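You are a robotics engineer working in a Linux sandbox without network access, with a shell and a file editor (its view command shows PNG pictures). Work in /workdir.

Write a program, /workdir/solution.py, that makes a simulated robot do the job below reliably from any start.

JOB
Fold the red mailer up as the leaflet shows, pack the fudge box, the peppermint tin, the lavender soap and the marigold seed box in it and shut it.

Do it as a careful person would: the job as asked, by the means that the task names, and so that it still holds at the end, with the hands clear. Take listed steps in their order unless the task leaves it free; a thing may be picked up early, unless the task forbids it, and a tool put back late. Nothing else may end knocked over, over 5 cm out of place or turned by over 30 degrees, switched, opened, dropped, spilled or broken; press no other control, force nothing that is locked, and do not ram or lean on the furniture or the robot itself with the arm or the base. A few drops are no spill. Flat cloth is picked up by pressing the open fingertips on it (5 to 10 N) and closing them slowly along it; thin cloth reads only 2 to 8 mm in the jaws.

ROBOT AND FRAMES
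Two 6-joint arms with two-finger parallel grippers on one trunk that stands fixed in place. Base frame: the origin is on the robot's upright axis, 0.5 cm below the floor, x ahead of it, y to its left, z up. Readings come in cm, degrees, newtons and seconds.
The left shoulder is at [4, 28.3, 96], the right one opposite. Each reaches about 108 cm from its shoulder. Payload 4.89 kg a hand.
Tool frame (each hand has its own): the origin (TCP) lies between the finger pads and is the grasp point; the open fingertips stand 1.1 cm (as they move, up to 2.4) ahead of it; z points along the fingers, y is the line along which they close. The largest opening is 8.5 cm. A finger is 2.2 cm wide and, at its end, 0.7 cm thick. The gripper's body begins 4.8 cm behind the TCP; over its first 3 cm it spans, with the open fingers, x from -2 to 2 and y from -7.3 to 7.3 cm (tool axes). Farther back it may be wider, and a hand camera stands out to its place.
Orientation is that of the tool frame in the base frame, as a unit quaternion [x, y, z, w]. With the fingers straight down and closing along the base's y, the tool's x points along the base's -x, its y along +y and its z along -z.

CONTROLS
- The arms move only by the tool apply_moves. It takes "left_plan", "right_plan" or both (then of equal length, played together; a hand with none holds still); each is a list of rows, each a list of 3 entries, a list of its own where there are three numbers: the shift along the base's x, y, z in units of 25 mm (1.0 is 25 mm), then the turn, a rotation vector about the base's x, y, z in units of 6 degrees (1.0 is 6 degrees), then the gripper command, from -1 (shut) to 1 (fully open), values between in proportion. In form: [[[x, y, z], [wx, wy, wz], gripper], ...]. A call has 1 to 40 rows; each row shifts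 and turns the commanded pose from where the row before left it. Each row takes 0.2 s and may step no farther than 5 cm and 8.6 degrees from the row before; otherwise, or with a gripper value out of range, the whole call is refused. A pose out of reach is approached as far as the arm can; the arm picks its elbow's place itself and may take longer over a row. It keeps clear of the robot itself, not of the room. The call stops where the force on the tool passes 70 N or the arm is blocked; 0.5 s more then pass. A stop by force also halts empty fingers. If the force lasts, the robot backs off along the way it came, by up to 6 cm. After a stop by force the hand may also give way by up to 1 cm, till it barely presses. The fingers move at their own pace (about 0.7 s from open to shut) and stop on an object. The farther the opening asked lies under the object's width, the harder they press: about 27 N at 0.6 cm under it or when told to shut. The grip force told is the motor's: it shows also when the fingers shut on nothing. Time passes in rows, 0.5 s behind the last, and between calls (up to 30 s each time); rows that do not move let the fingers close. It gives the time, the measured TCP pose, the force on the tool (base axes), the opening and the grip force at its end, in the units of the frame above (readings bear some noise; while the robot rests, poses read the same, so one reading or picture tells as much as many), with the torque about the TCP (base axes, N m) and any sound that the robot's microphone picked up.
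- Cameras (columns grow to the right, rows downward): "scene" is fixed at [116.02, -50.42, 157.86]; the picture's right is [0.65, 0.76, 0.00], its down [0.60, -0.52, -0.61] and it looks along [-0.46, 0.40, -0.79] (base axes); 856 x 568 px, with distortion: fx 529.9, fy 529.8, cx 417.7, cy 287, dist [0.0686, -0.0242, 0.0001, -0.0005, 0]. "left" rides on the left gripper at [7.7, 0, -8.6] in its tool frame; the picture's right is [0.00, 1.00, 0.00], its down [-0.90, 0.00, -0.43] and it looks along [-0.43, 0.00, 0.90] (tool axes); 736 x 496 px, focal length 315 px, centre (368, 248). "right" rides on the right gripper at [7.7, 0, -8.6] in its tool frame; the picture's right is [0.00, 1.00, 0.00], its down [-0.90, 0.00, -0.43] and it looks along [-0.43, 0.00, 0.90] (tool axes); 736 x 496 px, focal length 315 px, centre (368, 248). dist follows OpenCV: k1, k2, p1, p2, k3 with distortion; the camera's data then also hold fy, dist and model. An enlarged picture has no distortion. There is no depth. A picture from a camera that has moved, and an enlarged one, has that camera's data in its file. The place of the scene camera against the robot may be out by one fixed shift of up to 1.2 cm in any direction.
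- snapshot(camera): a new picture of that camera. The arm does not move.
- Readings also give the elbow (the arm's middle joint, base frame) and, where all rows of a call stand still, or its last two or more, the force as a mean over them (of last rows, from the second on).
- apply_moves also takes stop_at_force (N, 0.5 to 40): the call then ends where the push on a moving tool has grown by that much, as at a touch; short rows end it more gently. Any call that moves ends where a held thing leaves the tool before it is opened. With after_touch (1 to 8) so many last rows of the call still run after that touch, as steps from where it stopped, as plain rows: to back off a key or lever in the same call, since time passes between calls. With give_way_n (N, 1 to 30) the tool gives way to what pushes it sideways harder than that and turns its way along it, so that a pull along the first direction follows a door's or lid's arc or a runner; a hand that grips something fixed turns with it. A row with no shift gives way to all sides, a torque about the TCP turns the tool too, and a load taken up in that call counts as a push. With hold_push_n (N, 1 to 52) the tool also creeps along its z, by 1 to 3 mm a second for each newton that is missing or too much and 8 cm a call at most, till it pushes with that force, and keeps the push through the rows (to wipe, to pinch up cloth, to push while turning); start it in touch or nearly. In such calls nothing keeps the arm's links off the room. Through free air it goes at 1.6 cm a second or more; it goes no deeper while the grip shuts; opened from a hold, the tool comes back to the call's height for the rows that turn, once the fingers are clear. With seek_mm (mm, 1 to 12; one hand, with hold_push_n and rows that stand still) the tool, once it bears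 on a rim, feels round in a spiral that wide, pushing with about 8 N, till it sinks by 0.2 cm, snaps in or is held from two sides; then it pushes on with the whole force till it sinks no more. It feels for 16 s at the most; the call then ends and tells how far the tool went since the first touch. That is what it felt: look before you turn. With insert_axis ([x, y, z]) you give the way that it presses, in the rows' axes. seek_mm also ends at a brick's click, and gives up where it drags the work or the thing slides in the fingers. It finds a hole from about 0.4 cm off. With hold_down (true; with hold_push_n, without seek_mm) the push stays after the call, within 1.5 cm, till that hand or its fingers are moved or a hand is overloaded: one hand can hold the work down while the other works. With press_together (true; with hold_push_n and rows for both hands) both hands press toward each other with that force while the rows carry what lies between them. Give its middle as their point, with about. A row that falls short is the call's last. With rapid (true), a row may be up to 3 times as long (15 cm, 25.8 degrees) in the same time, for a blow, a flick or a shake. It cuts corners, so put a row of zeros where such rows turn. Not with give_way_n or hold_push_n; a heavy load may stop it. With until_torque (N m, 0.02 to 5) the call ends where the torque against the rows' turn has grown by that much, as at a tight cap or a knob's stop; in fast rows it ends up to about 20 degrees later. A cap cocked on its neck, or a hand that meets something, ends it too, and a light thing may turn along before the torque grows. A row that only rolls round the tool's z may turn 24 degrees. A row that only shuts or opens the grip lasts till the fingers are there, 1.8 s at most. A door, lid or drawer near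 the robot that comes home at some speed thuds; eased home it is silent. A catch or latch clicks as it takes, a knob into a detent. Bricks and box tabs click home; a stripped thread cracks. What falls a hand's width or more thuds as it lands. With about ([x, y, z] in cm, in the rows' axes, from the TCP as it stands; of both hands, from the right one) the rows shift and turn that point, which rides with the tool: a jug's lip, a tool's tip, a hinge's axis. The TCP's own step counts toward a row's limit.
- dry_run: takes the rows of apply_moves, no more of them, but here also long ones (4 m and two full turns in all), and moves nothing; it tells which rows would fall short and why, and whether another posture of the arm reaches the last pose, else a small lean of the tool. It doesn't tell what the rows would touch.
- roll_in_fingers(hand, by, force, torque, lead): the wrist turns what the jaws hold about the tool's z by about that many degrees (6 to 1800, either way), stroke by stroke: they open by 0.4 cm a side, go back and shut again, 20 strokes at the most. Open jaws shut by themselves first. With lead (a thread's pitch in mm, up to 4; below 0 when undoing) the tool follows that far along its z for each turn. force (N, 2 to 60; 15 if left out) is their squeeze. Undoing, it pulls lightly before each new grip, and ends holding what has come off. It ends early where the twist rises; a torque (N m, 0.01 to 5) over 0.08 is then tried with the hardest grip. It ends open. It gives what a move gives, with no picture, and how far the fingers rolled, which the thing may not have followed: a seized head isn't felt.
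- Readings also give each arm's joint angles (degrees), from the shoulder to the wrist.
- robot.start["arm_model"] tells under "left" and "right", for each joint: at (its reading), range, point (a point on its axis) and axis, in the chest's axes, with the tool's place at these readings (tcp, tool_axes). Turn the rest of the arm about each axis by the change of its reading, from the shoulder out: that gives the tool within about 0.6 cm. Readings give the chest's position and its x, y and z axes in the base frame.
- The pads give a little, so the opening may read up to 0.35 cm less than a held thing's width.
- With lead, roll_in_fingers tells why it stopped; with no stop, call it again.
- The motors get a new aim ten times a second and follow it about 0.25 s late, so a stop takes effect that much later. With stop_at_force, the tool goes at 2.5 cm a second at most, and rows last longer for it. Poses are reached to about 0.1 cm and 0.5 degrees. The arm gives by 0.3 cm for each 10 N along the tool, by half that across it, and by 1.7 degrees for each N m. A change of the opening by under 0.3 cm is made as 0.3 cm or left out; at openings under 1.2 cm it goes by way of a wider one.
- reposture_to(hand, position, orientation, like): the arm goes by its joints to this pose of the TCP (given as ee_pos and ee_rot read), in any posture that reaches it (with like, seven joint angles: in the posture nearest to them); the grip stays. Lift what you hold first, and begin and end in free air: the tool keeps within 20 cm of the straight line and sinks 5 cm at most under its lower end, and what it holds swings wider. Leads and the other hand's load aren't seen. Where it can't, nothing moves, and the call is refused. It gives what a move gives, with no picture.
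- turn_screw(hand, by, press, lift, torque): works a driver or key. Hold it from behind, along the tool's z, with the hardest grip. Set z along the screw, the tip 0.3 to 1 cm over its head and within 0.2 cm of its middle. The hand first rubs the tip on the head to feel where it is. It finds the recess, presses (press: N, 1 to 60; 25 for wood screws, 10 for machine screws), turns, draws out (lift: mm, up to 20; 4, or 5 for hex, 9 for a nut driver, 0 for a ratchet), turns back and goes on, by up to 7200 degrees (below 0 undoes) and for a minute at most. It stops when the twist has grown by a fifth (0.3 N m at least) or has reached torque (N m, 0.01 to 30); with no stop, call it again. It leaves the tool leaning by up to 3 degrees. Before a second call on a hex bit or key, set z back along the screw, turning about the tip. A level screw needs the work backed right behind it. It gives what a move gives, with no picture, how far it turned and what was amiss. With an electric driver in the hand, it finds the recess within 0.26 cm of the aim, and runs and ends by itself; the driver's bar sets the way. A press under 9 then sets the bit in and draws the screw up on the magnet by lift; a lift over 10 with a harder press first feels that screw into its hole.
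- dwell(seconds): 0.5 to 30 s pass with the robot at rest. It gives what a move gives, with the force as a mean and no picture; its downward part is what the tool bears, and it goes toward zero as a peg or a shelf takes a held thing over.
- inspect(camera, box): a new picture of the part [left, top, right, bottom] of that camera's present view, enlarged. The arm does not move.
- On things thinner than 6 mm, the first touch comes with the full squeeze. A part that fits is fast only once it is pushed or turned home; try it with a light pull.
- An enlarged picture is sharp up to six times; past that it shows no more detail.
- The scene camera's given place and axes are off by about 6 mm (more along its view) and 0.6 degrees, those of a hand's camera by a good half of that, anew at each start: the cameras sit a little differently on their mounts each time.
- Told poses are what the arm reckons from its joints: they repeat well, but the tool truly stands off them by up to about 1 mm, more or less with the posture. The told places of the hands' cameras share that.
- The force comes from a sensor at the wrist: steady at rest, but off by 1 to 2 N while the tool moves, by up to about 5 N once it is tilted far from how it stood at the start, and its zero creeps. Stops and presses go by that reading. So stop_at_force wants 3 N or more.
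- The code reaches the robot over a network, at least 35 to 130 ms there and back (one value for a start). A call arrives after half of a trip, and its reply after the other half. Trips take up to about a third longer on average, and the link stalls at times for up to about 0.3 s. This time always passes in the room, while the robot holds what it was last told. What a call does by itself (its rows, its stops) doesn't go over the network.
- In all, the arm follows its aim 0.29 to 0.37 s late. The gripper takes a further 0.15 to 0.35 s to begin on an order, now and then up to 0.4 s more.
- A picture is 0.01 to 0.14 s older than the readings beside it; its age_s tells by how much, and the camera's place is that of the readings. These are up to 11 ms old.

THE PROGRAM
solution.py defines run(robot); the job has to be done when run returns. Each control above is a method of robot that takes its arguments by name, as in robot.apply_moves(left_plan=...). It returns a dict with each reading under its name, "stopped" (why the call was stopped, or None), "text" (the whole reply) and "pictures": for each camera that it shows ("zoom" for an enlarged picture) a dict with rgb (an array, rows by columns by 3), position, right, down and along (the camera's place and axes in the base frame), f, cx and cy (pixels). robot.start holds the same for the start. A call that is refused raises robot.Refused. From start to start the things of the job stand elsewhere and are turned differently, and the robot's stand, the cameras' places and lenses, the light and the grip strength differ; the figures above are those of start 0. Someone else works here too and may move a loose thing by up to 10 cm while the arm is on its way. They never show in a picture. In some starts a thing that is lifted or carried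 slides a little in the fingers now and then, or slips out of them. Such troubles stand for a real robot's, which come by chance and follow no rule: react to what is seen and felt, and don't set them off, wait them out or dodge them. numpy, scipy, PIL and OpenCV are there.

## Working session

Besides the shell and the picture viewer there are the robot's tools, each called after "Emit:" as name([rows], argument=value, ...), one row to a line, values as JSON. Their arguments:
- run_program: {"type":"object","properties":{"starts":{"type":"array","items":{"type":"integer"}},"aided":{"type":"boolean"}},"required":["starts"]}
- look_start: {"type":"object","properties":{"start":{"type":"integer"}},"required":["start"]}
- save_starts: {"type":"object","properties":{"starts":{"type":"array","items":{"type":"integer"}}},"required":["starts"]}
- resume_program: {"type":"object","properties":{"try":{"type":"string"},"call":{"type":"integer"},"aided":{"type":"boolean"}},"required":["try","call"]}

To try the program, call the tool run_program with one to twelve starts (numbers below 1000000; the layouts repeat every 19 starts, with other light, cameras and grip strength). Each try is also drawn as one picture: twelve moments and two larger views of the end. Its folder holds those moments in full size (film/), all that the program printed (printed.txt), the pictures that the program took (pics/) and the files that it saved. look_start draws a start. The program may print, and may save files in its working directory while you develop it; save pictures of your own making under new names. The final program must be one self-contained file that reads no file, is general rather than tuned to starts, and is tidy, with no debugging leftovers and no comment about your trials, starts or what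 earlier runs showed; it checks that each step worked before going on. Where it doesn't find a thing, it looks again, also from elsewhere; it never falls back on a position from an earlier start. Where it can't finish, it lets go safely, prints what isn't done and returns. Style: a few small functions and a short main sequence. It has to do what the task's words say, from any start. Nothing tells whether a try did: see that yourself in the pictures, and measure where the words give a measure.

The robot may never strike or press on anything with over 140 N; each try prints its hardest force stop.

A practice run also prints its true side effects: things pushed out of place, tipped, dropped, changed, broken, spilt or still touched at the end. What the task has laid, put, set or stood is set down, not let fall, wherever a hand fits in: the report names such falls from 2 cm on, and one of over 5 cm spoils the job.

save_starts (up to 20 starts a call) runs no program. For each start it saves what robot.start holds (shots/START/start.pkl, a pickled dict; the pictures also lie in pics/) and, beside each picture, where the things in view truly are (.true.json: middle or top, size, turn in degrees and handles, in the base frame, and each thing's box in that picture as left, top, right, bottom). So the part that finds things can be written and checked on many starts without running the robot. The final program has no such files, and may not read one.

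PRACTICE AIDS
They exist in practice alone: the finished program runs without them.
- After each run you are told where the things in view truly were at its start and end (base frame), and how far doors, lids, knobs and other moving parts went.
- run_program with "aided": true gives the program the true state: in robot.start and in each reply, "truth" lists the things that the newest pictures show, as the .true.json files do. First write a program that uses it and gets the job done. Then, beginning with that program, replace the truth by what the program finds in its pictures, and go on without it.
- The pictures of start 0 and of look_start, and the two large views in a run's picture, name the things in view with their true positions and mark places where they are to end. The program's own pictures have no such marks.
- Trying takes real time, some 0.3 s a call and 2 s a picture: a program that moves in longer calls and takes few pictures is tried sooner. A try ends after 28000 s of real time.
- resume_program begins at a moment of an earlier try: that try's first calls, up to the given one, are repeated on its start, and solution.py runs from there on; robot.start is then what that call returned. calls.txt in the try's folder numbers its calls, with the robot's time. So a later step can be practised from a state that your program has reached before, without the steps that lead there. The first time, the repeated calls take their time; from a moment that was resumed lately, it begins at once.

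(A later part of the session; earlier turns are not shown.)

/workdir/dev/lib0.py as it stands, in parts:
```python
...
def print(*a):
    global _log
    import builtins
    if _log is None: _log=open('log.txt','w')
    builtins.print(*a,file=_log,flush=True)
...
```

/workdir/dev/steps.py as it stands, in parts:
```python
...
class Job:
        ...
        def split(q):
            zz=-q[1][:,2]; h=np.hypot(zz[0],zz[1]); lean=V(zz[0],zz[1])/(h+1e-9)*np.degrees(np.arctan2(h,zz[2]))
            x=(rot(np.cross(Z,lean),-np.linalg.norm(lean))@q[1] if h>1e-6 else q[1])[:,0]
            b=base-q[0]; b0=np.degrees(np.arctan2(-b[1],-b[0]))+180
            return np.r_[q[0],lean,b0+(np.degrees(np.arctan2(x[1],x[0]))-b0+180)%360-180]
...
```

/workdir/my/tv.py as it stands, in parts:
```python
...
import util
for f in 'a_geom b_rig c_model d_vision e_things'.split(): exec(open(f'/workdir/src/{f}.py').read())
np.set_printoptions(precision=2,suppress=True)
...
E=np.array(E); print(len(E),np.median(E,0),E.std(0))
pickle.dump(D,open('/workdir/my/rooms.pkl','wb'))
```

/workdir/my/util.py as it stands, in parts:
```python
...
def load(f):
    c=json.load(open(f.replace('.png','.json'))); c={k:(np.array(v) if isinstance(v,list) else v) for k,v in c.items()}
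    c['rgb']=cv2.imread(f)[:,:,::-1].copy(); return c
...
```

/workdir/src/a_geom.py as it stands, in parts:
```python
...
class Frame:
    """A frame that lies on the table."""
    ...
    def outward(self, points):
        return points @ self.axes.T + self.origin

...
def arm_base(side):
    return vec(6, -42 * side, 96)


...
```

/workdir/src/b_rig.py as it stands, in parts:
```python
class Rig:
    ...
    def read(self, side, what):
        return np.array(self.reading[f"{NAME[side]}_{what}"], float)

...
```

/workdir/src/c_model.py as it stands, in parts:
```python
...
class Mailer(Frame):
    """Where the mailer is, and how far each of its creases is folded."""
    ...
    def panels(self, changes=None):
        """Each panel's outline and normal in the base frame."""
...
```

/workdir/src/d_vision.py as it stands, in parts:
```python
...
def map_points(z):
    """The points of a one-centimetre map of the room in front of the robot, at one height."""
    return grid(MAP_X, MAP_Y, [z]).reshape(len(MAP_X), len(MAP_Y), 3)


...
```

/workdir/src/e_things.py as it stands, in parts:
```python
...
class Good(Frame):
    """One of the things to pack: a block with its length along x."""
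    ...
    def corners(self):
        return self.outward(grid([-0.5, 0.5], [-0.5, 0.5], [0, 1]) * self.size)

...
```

```bash
cd /workdir && for f in dev/e1.py dev/e2.py dev/e4.py dev/e5.py dev/e6.py dev/e7.py dev/e8.py dev/wrap.py my/fake.py my/show.sh my/mont.py my/model.py; do echo "#### $f"; cat $f; done; ls runs/032; cat runs/032/calls.txt | tail -5
```

```text
#### dev/e1.py
ZT=73.65
def run(robot):
    j=Job(robot); g=j.g
    RR=tool(-Y)
    cr=tip(V(14.08+1.4,-5.7-1.15,0.05),RR); cl=tip(V(-14.08-1.4,5.7+1.15,0.05),RR)
    cr=tip(V(14.08+.75,-5.7-1.15,0.05),RR); cl=tip(V(-14.08-.75,5.7+1.15,0.05),RR)
    off=lambda p,d:(p[0]+d,p[1],p[2])
    g.go(left=j.W([off(cl,V(-.7,.7,10)),off(cl,V(-.7,.7,1))]),right=j.W([off(cr,V(.7,-.7,10)),off(cr,V(.7,-.7,1))]))
    g.go(left=j.W([off(cl,V(-.7,.7,0)),cl]),right=j.W([off(cr,V(.7,-.7,0)),cr]),step=0.5)
    o0,M0=j.o.copy(),j.M.copy(); L=[];R=[]
    for f in np.linspace(0,1,16)[1:]:
        j.o=o0+f*(V(57,-2,ZT)-o0); j.M=rot(Z,44*f)@M0; L+=j.W([cl]); R+=j.W([cr])
    g.go(left=L,right=R); j.say(1,'caged')
    g.go(left=j.W([off(cl,V(-.7,.7,0.2)),off(cl,V(-.7,.7,5))]),right=j.W([off(cr,V(.7,-.7,0.2)),off(cr,V(.7,-.7,5))])); j.say(1,'free')
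    j.locate()
    hold(j,-1,wide_hold(1,3.5,3.5,35),5)
    front_wall(j,1,3.5)
    j.locate()
    j.go(-1,[up(j.here(-1),5),tip(V(-5,22,8),tool(-X))])
    hold(j,1,wide_hold(-1,-2,0.5,15),9)
    back_wall(j,-1,-3.5)
    hold(j,1,side_hold(1),9)
    j.locate()
    back_over(j,-1,-3.5)
    j.locate()
    j.go(-1,[tip(V(-20,8,26),tool(-Y)),tip(V(-18,0,10),tool(-X,-35*X))])
    ear(j,-1,1); ear(j,-1,-1)
    j.pic()
#### dev/e2.py
ZT=73.65
def run(robot):
    j=Job(robot); g=j.g
    front_wall(j,1,3.5)
    release(j,-1); j.locate()
    hold(j,-1,wide_hold(1,-3,10.8,35),2)
    crease_back(j,1,4.5)
    j.locate()
    hold(j,1,side_hold(1),9)
    release(j,-1)
    back_over(j,-1,-3.5)
    j.locate()
    j.go(-1,[tip(V(-20,8,26),tool(-Y)),tip(V(-18,0,10),tool(-Y,-50*X))])
    ear(j,-1,1); ear(j,-1,-1)
    hold(j,-1,side_hold(-1),5)
    release(j,1)
    j.locate()
    j.go(1,j.travel(1,tip(V(18,0,8),tool(-Y,50*X)),8))
    ear(j,1,1); ear(j,1,-1)
    release(j,-1)
    j.pic(); j.say(1,'end')
    hold(j,-1,base_hold(-1),9)
    j.locate()
    raise_side(j,1)
    roll_side(j,1)
    j.pic(); j.say(1,'end')
#### dev/e4.py
ZT=73.65
def nudge(j,s,e):
    R=tool(-Y,50*s*X)
    P=lambda x,y:tip(V(s*x,e*y,3),R)
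    j.go(s,[P(17,0),P(17,10),P(7.3,10)])
    j.go(s,[P(7.3,6.8)],'nudged',step=1)
    j.go(s,[P(7.3,10),P(17,10),P(17,0)],'off')
def run(robot):
    j=Job(robot); g=j.g; s=1
    nudge(j,1,1); nudge(j,1,-1)
    release(j,-1)
    hold(j,-1,base_hold(-1),9)
    j.locate()
    raise_side(j,1)
    def grip(xi,z,w,lean):
        R=tool(-Y,V(s*lean,0)); k=np.sign(R[0,1]*s)
        return tip(V(s*xi,-0.3,z),R,w,0,-k*w/2)
    def push(a,r=11):
        c,n=cs(a); return grip(9.33+r*c+1.2,.15+r*n,4.3,15)
    j.go(s,j.travel(s,push(35,15),8)+[push(35,11)],'at side')
    j.go(s,[push(a) for a in (50,65,80,90)],'up',step=2)
    for xi,z,w,lean in ((8.5,11,4.3,15),(6.8,9.5,3.7,20),(6.6,8.2,3.3,20),(6.9,7.2,3,20),(7.2,6.4,2.6,20),(7.5,5.8,2.25,15),(7.8,5.2,1.9,10),(8.1,4.6,1.55,5),(8.35,4.2,1.22,0),(9,4.2,0,0)):
        j.go(s,[grip(xi,z,w,lean)]*2,f'roll {xi} {z}',step=.5)
        if z in (6.4,4.6) or w==0: j.pic(V(8*s,0,4),6)
    j.go(s,[grip(7.5,4.2,3,0)]*4); j.go(s,[grip(7.5,10,3,0)],'released')
    j.pic(V(8,0,4),6); j.say(1,'end')
#### dev/e5.py
ZT=73.65
def run(robot):
    j=Job(robot); g=j.g; s=1
    j.go(-1,[up(j.here(-1),-1.2)],'repress')
    def grip(xi,z,w,lean):
        R=tool(-Y,V(s*lean,0)); k=np.sign(R[0,1]*s)
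        return tip(V(s*xi,-0.3,z),R,w,0,-k*w/2)
    for xi,z,w,lean in ((6.6,5,3,0),(6.6,3,3,0),(6.6,1.5,3,0),(7.5,1.5,2,0),(8.3,1.5,1.25,0),(9,1.5,0,0)):
        j.go(s,[grip(xi,z,w,lean)]*2,f'roll {xi} {z}',step=.5)
    j.pic(V(8*s,0,4),6)
    j.go(s,[grip(7.5,1.5,3,0)]*4); j.go(s,[grip(7.5,10,3,0)],'released')
    j.pic(V(8,0,4),6); j.say(1,'end')
#### dev/e6.py
ZT=73.65
def run(robot):
    j=Job(robot); g=j.g
    wall_hold(j,1)
    release(j,-1); j.go(-1,[back_off(j.here(-1),7)])
    j.locate()
    raise_side(j,-1)
    roll_side(j,-1)
    j.pic()
    wing(j,-1,160)
    wall_hold(j,-1); wall_release(j,1)
    wing(j,1,140)
    j.pic(V(0,0,10),15); j.say(1,'end')
#### dev/e7.py
ZT=73.65
def run(robot):
    j=Job(robot); g=j.g
    wall_release(j,-1)
    hold(j,-1,top_hold(-1),8)
    crease_tuck(j,1,82)
    shut(j,1)
    release(j,-1); j.go(-1,[up(j.here(-1),10)])
    j.pic(V(0,0,5),9); j.say(1,'end')
#### dev/e8.py
ZT=73.65
def run(robot):
    j=Job(robot); g=j.g
    shut(j,1,skip=True)
    release(j,-1); j.go(-1,[up(j.here(-1),10)])
    j.dwell(1,20,'waited')
    j.pic(V(0,0,5),9); j.say(1,'end')
#### dev/wrap.py
_run=run
def run(robot):
    try: _run(robot)
    except Exception as e:
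        import traceback; print('EXC',repr(e),[f'{f.name}:{f.lineno}' for f in traceback.extract_tb(e.__traceback__)])
#### my/fake.py
"""offline run of solution.py: reach and hand-hand clearance. usage: fake.py x y yaw [lastrun]"""
import sys,pickle,builtins,numpy as np
ns={}; exec(open('/workdir/solution.py').read(),ns); exec(open('/workdir/dev/kin.py').read(),ns)
ns['print']=lambda *a:None
Rot=ns['Rot']
class F:
    def __init__(s):
        s.start=pickle.load(open('/workdir/shots/55/start.pkl','rb')); s.n=0
        s.start['truth']=[dict(name='red mailer',centre=[float(sys.argv[1]),float(sys.argv[2]),73.8],yaw=float(sys.argv[3]),tilt=0)]
        s.p={h:np.array(s.start[h+'_ee_pos']) for h in('left','right')}; s.R={h:Rot.from_quat(s.start[h+'_ee_rot']).as_matrix() for h in s.p}; s.w={h:8.5 for h in s.p}
    def reply(s):
        r=dict(s.start); s.n+=1
        for h in s.p: r[h+'_ee_pos']=s.p[h].tolist(); r[h+'_ee_rot']=Rot.from_matrix(s.R[h]).as_quat().tolist(); r[h+'_gripper_width']=s.w[h]
        return r
    def dwell(s,**k): return s.reply()
    inspect=snapshot=dwell
    def apply_moves(s,left_plan=None,right_plan=None,**k):
        gap=reach=99;q6=0;q5=0;q4=[999,-999];low=99
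        for i in range(len(left_plan or right_plan)):
            S=[]
            for h,sd,pl in(('left',-1,left_plan),('right',1,right_plan)):
                if pl:
                    d,rv,g=pl[i]; s.p[h]=s.p[h]+2.5*np.array(d); s.R[h]=Rot.from_rotvec(np.radians(6*np.array(rv))).as_matrix()@s.R[h]; s.w[h]=(g+1)*4.25
                    q,_,m=ns['arm'](sd,s.p[h],s.R[h]); reach=min(reach,m); q6=max(q6,abs(q[5])); q5=max(q5,abs(q[4]-90)); q4=[min(q4[0],q[3]),max(q4[1],q[3])]
                S.append(ns['spheres'](sd,s.p[h],s.R[h],s.w[h]))
                low=min(low,(S[-1][0][:15,2]-S[-1][1][:15]).min()-73.65)
            D=np.linalg.norm(S[0][0][:,None]-S[1][0],axis=-1)-S[0][1][:,None]-S[1][1]
            if D.min()<gap: gap=D.min(); who=np.unravel_index(D.argmin(),D.shape)
        if gap<1.5 or reach<1.5 or q6>165 or q5>70 or q4[0]<-55 or q4[1]>260 or low<1.5:
            import traceback; st=[f'{f.name}:{f.lineno}' for f in traceback.extract_stack()[1:-1] if f.name!='go']
            builtins.print(s.n+1,st,f'gap {gap:.1f} {int(who[0]),int(who[1])} reach {reach:.1f} q6 {q6:.0f} q5 {q5:.0f} q4 {q4[0]:.0f} {q4[1]:.0f} low {low:.1f}')
        return s.reply()
f=F(); ns['run'](f); builtins.print('calls',f.n)
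#### my/show.sh
rm -f /workdir/my/a.png; d=$(ls -d /workdir/runs/* | tail -1); cat $d/log.txt | sed 's/  */ /g; s/\[ /[/g'; tail -1 $d/calls.txt; python3 /workdir/my/mont.py /workdir/my/a.png ${1:-2} ${2:-0.7} $(ls $d/pics/*zoom.png | tail -${3:-4}) 2>/dev/null
#### my/mont.py
import sys
from PIL import Image
out=sys.argv[1]; nc=int(sys.argv[2]); sc=float(sys.argv[3])
ims=[Image.open(f).convert('RGB') for f in sys.argv[4:]]
ims=[im.resize((int(im.width*sc),int(im.height*sc)),Image.LANCZOS) for im in ims]
w=max(i.width for i in ims);h=max(i.height for i in ims)
W=Image.new('RGB',(w*nc,h*((len(ims)+nc-1)//nc)))
for k,im in enumerate(ims): W.paste(im,((k%nc)*w,(k//nc)*h))
W.save(out)
#### my/model.py
import builtins,itertools
ZT=0
exec(open('/workdir/dev/lib0.py').read()); exec(open('/workdir/dev/steps.py').read()); exec(open('/workdir/dev/kin.py').read()); print=builtins.print
import cv2
def fill(poly):
    poly=np.array(poly,np.float32); lo,hi=poly.min(0),poly.max(0)
    P=[(x,y) for x in np.arange(lo[0],hi[0],.6) for y in np.arange(lo[1],hi[1],.6) if cv2.pointPolygonTest(poly,(float(x),float(y)),False)>0]
    for a,b in zip(poly,np.roll(poly,1,0)): P+=list(np.linspace(a,b,int(np.linalg.norm(a-b)/.4)+2))
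    return np.c_[np.array(P),np.full(len(P),.15)]
def rect(x0,x1,y0,y1): return [(x0,y0),(x1,y0),(x1,y1),(x0,y1)]
EAR=[(9,5.88),(9,11.63),(11.65,11.45),(14.08,10.05),(14.08,6.27),(13.65,5.88)]
WING=[(8.2,12.25),(9.05,12.42),(9.9,12.8),(10.7,13.4),(11.6,14.28),(12.5,15.47),(13.38,16.86),(13.38,20.3),(8.17,22.15)]
TK=[(7.6,22.95),(7.53,26.45),(7.36,27.2),(6.9,27.85),(6.2,28.3),(5.4,28.45)]
PAN={'base':(None,None,None,rect(-9.33,9.33,-5.65,5.65)),'fw':('base',V(0,-5.65,.15),-X,rect(-9,9,-11.9,-5.65)),'bw':('base',V(0,5.65,.15),X,rect(-9,9,5.65,11.95)),
 'l':('bw',V(0,11.95,.15),X,rect(-8.17,8.17,11.95,22.92)),'tf':('l',V(0,22.92,.15),X,TK+[(-x,y) for x,y in TK[::-1]])}
for s,c in((1,'r'),(-1,'l')):
    m=lambda P,e=1:[(s*x,e*y) for x,y in P]
    PAN[c+'fe']=('fw',V(9*s,0,.15),-s*Y,m(EAR,-1)); PAN[c+'be']=('bw',V(9*s,0,.15),-s*Y,m(EAR)); PAN[c+'lw']=('l',V(8.17*s,0,.15),-s*Y,m(WING))
    PAN[c+'ow']=('base',V(9.33*s,0,.15),-s*Y,m(rect(9.33,15.62,-5.7,5.7))); PAN[c+'wt']=(c+'ow',V(15.62*s,0,.15),-s*Y,m(rect(15.62,16.32,-5.3,5.3)))
    PAN[c+'iw']=(c+'wt',V(16.32*s,0,.15),-s*Y,m([(16.32,-5.3),(22.15,-4.95),(22.15,4.95),(16.32,5.3)]))
PTS={k:fill(v[3]) for k,v in PAN.items()}
def box(**A):
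    T={};out={}
    for k,(par,h,ax,_) in PAN.items():
        if par is None: R,t=np.eye(3),np.zeros(3)
        else:
            r=rot(ax,A.get(k,0)); R0,t0=T[par]; R,t=R0@r,t0+R0@(h-r@h)
        T[k]=R,t; out[k]=PTS[k]@R.T+t
    return out
def boxes(w):
    t=tip_ahead(w);h=w/2
    B=[(-1.1,1.1,h,h+.7,t-3.75,t),(-.8,.8,h+.5,h+1.3,t-2.5,t-.6),(-1.35,1.35,h+.5,h+2,t-3.7,t-2.5),(-1.95,1.95,h,h+3,t-5,t-3.7),(-1.95,1.95,h*.6,.4*w+4.2,t-6.5,t-5),(-1.95,1.95,0,.25*w+5.3,min(t-8,-5.6),t-6.5),
       (-1.4,1.4,0,.13*w+6.2,-7.4,-5.6),(-3,3,0,4.2,-9,-6),(-3.8,3.8,0,2.2,-18,-7.5),(-2.2,2.2,0,3.8,-18,-7.5),(-5.7,-3.7,0,1.7,-10.8,-7.5),(7,10.1,0,1.3,-11.6,-8),(3,7,0,.5,-11.5,-9.5),(-5,5,0,5,-30,-18)]
    B=np.array(B); return B[:,::2],B[:,1::2]
def cloud(pose):
    p,R,w=pose; lo,hi=boxes(w); G=np.array(list(itertools.product((0,.5,1),repeat=3)))
    P=(lo[:,None]+G*(hi-lo)[:,None]).reshape(-1,3); return np.r_[P,P*[1,-1,1]]@R.T+p
def dist(pose,P,skip=0):
    p,R,w=pose; lo,hi=boxes(w); Q=(P-p)@R; Q[:,1]=abs(Q[:,1])
    d=np.maximum(lo[skip:,None]-Q,Q-hi[skip:,None]); return (np.linalg.norm(np.maximum(d,0),axis=-1)+np.minimum(d.max(-1),0)).min()
def clear(pose,B,touch=()):
    D={k:dist(pose,P,3 if k in touch else 0) for k,P in B.items()}; D['table']=cloud(pose)[:,2].min(); return D
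def brief(D,lim=2): return ' '.join(f'{k}={v:.1f}' for k,v in sorted(D.items(),key=lambda x:x[1]) if v<lim)ls: cannot access 'runs/032': No such file or directory
cat: runs/032/calls.txt: No such file or directory
```

View /workdir/start0/pics/000_scene.png

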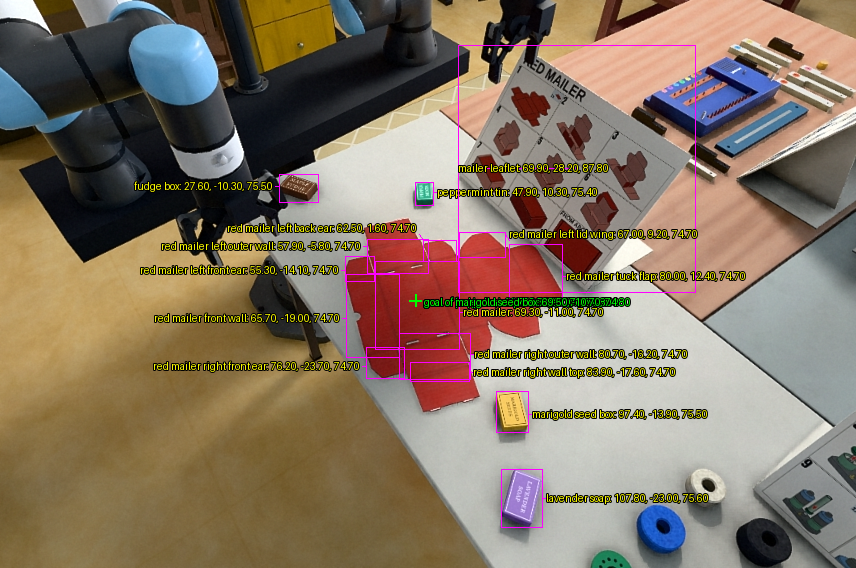

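```bash
cd /workdir && python3 -c "
import json
print(json.dumps(json.load(open('shots/0/pics/000_scene.true.json')))[:6000])"
```

```text
{"time_s": 0.0, "things": [{"name": "red mailer", "centre": [69.3, -11.0, 74.7], "size": [18.6, 11.3, 0.3], "yaw": -24.0, "tilt": 0, "foot_top_z": [74.5, 74.8], "box": [375, 261, 459, 349]}, {"name": "fudge box", "centre": [27.6, -10.3, 75.5], "size": [7.4, 4.4, 2.0], "yaw": 25.0, "tilt": 0, "foot_top_z": [74.5, 76.6], "box": [279, 174, 318, 202]}, {"name": "red mailer inside", "top": [69.5, -10.7, 74.8], "size": [14.2, 8.6], "yaw": -24.0}, {"name": "peppermint tin", "centre": [47.9, 10.3, 75.4], "size": [5.9, 3.8, 1.8], "yaw": 142.0, "tilt": 0, "foot_top_z": [74.5, 76.3], "box": [415, 182, 433, 205]}, {"name": "lavender soap", "centre": [107.8, -23.0, 75.6], "size": [6.8, 4.4, 2.1], "yaw": -62.0, "tilt": 0, "foot_top_z": [74.5, 76.7], "box": [501, 469, 542, 527]}, {"name": "marigold seed box", "centre": [97.4, -13.9, 75.5], "size": [6.1, 4.0, 1.9], "yaw": -35.0, "tilt": 0, "foot_top_z": [74.5, 76.4], "box": [496, 391, 528, 432]}, {"name": "mailer leaflet", "centre": [69.9, 28.2, 87.8], "size": [42.0, 19.3, 26.5], "yaw": -7.0, "tilt": 0, "foot_top_z": [74.5, 101.1], "box": [458, 45, 695, 292]}, {"name": "red mailer front wall", "centre": [65.7, -19.0, 74.7], "moves": "turns", "axis": [-0.91, 0.41, 0.0], "pivot": [67.0, -16.2, 74.7], "now": 0.0, "shut_open": [90.0, 0.0], "box": [346, 274, 399, 357]}, {"name": "red mailer right front ear", "centre": [76.2, -23.7, 74.7], "handles": [[78.1, -24.1, 74.7]], "moves": "turns", "axis": [-0.41, -0.91, 0.0], "pivot": [73.8, -22.8, 74.7], "now": -0.0, "shut_open": [90.0, 0.0], "box": [366, 347, 404, 378]}, {"name": "red mailer left front ear", "centre": [55.3, -14.1, 74.7], "handles": [[53.7, -13.0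, 74.7]], "moves": "turns", "axis": [0.41, 0.91, 0.0], "pivot": [57.5, -15.4, 74.7], "now": -0.0, "shut_open": [90.0, 0.0], "box": [345, 256, 374, 281]}, {"name": "red mailer left lid wing", "centre": [67.0, 9.2, 74.7], "handles": [[65.4, 11.2, 74.7]], "moves": "turns", "axis": [0.41, 0.91, 0.0], "pivot": [69.0, 8.1, 74.7], "now": 0.0, "shut_open": [90.0, 0.0], "box": [459, 232, 505, 257]}, {"name": "red mailer left back ear", "centre": [62.5, 1.6, 74.7], "handles": [[60.5, 2.1, 74.7]], "moves": "turns", "axis": [0.41, 0.91, 0.0], "pivot": [64.8, 0.8, 74.7], "now": 0.0, "shut_open": [90.0, 0.0], "box": [423, 240, 456, 261]}, {"name": "red mailer right outer wall", "centre": [80.7, -16.2, 74.7], "moves": "turns", "axis": [-0.41, -0.91, 0.0], "pivot": [77.8, -14.9, 74.7], "now": -0.0, "shut_open": [90.0, 0.0], "box": [399, 333, 470, 379]}, {"name": "red mailer tuck flap", "centre": [80.0, 12.4, 74.7], "handles": [[80.8, 14.2, 74.7]], "moves": "turns", "axis": [0.91, -0.41, 0.0], "pivot": [78.8, 9.8, 74.7], "now": -0.0, "shut_open": [90.0, 0.0], "box": [509, 244, 562, 306]}, {"name": "red mailer left outer wall", "centre": [57.9, -5.8, 74.7], "moves": "turns", "axis": [0.41, 0.91, 0.0], "pivot": [60.8, -7.2, 74.7], "now": -0.0, "shut_open": [90.0, 0.0], "box": [367, 239, 428, 273]}, {"name": "red mailer right wall top", "centre": [83.9, -17.6, 74.7], "moves": "turns", "axis": [-0.41, -0.91, 0.0], "pivot": [83.6, -17.5, 74.7], "now": 0.0, "shut_open": [90.0, 0.0], "box": [410, 362, 469, 381]}]}
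```

```bash
cd /workdir && ls runs | tail -3; ls runs/*002*/pics | head; ls pics | head; python3 - <<'E'
import pickle,numpy as np,cv2,sys
sys.path.insert(0,'my')
for f in 'a_geom b_rig c_model d_vision e_things'.split(): exec(open(f'/workdir/src/{f}.py').read())
D=pickle.load(open('my/rooms.pkl','rb'))
print(sorted(D))
ims=[]
for i in list(range(19))+[55]:
    d=D[i]; S=2.6
    P=lambda p:np.int32(np.stack([(75-np.asarray(p)[...,1])*S,(125-np.asarray(p)[...,0])*S],-1))
    im=np.full((int(125*S),int(170*S),3),90,np.uint8)
    for p in map_points(0)[d['table']>0]: cv2.rectangle(im,tuple(P(p)-1),tuple(P(p)+1),(230,230,230),-1)
    m=Mailer(*d['mailer']); l=Frame(*d['leaflet'])
    for o,_ in m.panels().values(): cv2.fillPoly(im,[P(o)],(40,40,200)); cv2.polylines(im,[P(o)],True,(0,0,90))
    cv2.polylines(im,[P(l.outward(np.array([[-21,0,0],[21,0,0],[21,19,0],[-21,19,0]])))],True,(0,0,0),2)
    for n,c in zip(GOODS,[(20,60,120),(60,160,0),(200,100,150),(0,190,230)]):
        g=Good(n,*d['goods'][n]); cv2.fillConvexPoly(im,cv2.convexHull(P(g.corners())),c)
    for s in SIDES: cv2.circle(im,tuple(P(arm_base(s))),int(90*S),(255,100,0),1); cv2.circle(im,tuple(P(arm_base(s))),6,(255,100,0),-1)
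    cv2.putText(im,f'{i} {m.yaw:.0f}',(3,20),0,.7,(0,255,255),2); ims.append(im)
cv2.imwrite('my/a.png',np.vstack([np.hstack(ims[k:k+4]) for k in range(0,20,4)]))
E
```

```text
030_start55
031_start55
032_start55
000_left.json
000_left.png
000_right.json
000_right.png
000_scene.json
000_scene.png
001_zoom.json
001_zoom.png
002_zoom.json
002_zoom.png
[0, 1, 2, 3, 4, 5, 6, 7, 8, 9, 10, 11, 12, 13, 14, 15, 16, 17, 18, 19, 20, 21, 28, 32, 33, 36, 37, 38, 47, 51, 55]
```

View /workdir/my/a.png

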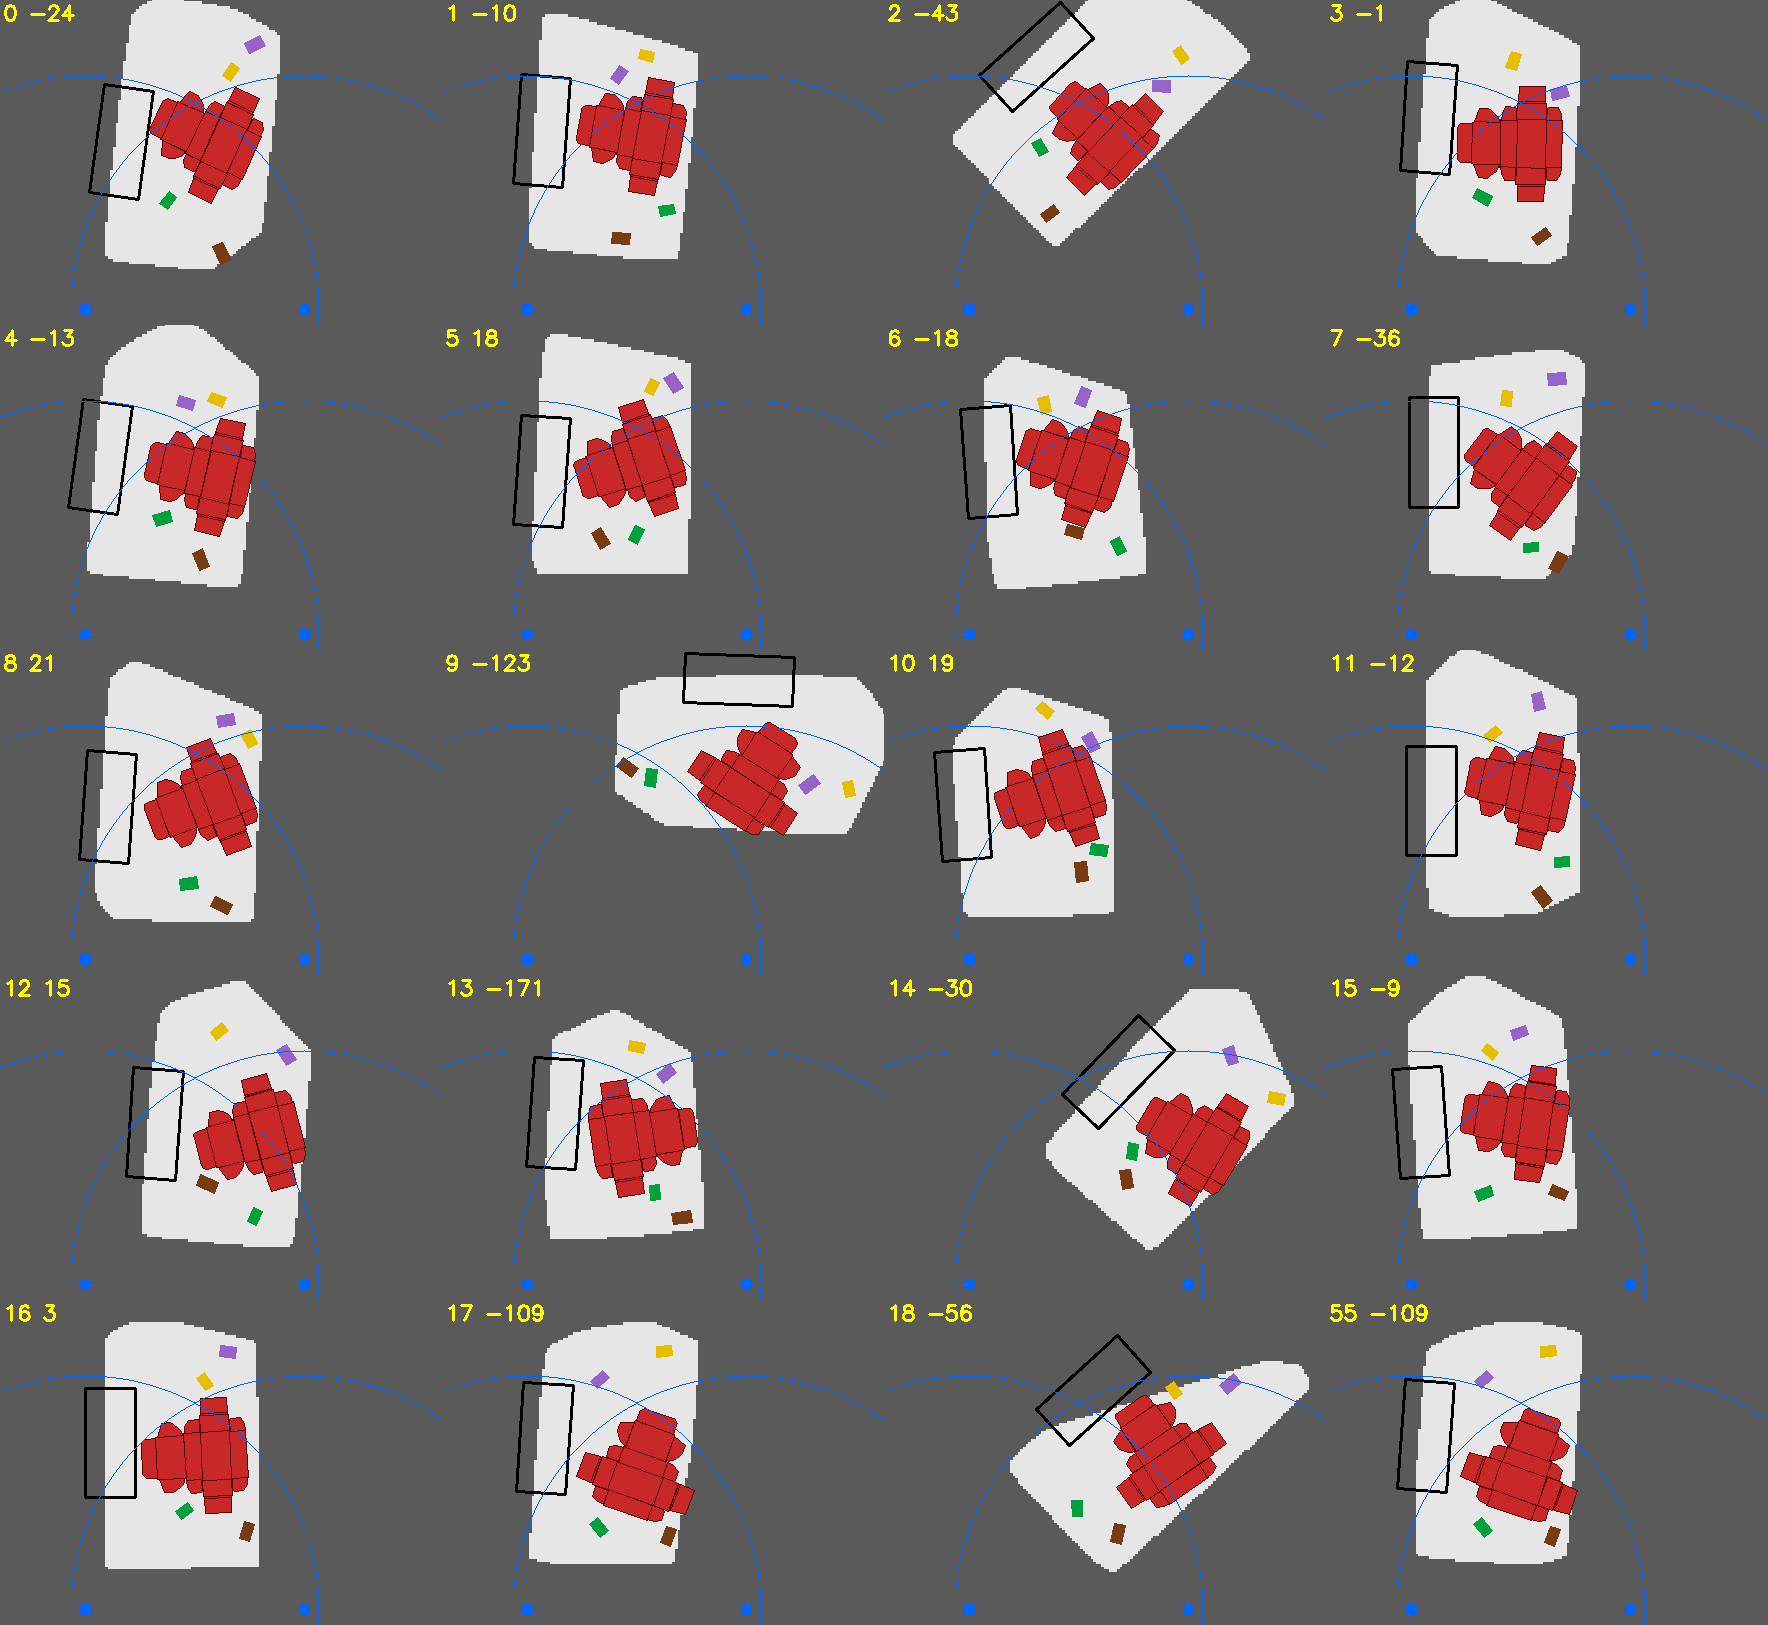

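```bash
cd /workdir && ls runs/*002*/pics runs/*001*/pics 2>/dev/null | grep png | tr '\n' ' '; python3 my/mont.py my/a.png 1 1 runs/002*/pics/001_zoom.png
```

```text
000_left.png 000_right.png 000_scene.png 001_zoom.png 002_zoom.png 003_zoom.png 004_zoom.png 005_zoom.png 006_zoom.png 007_zoom.png 
```

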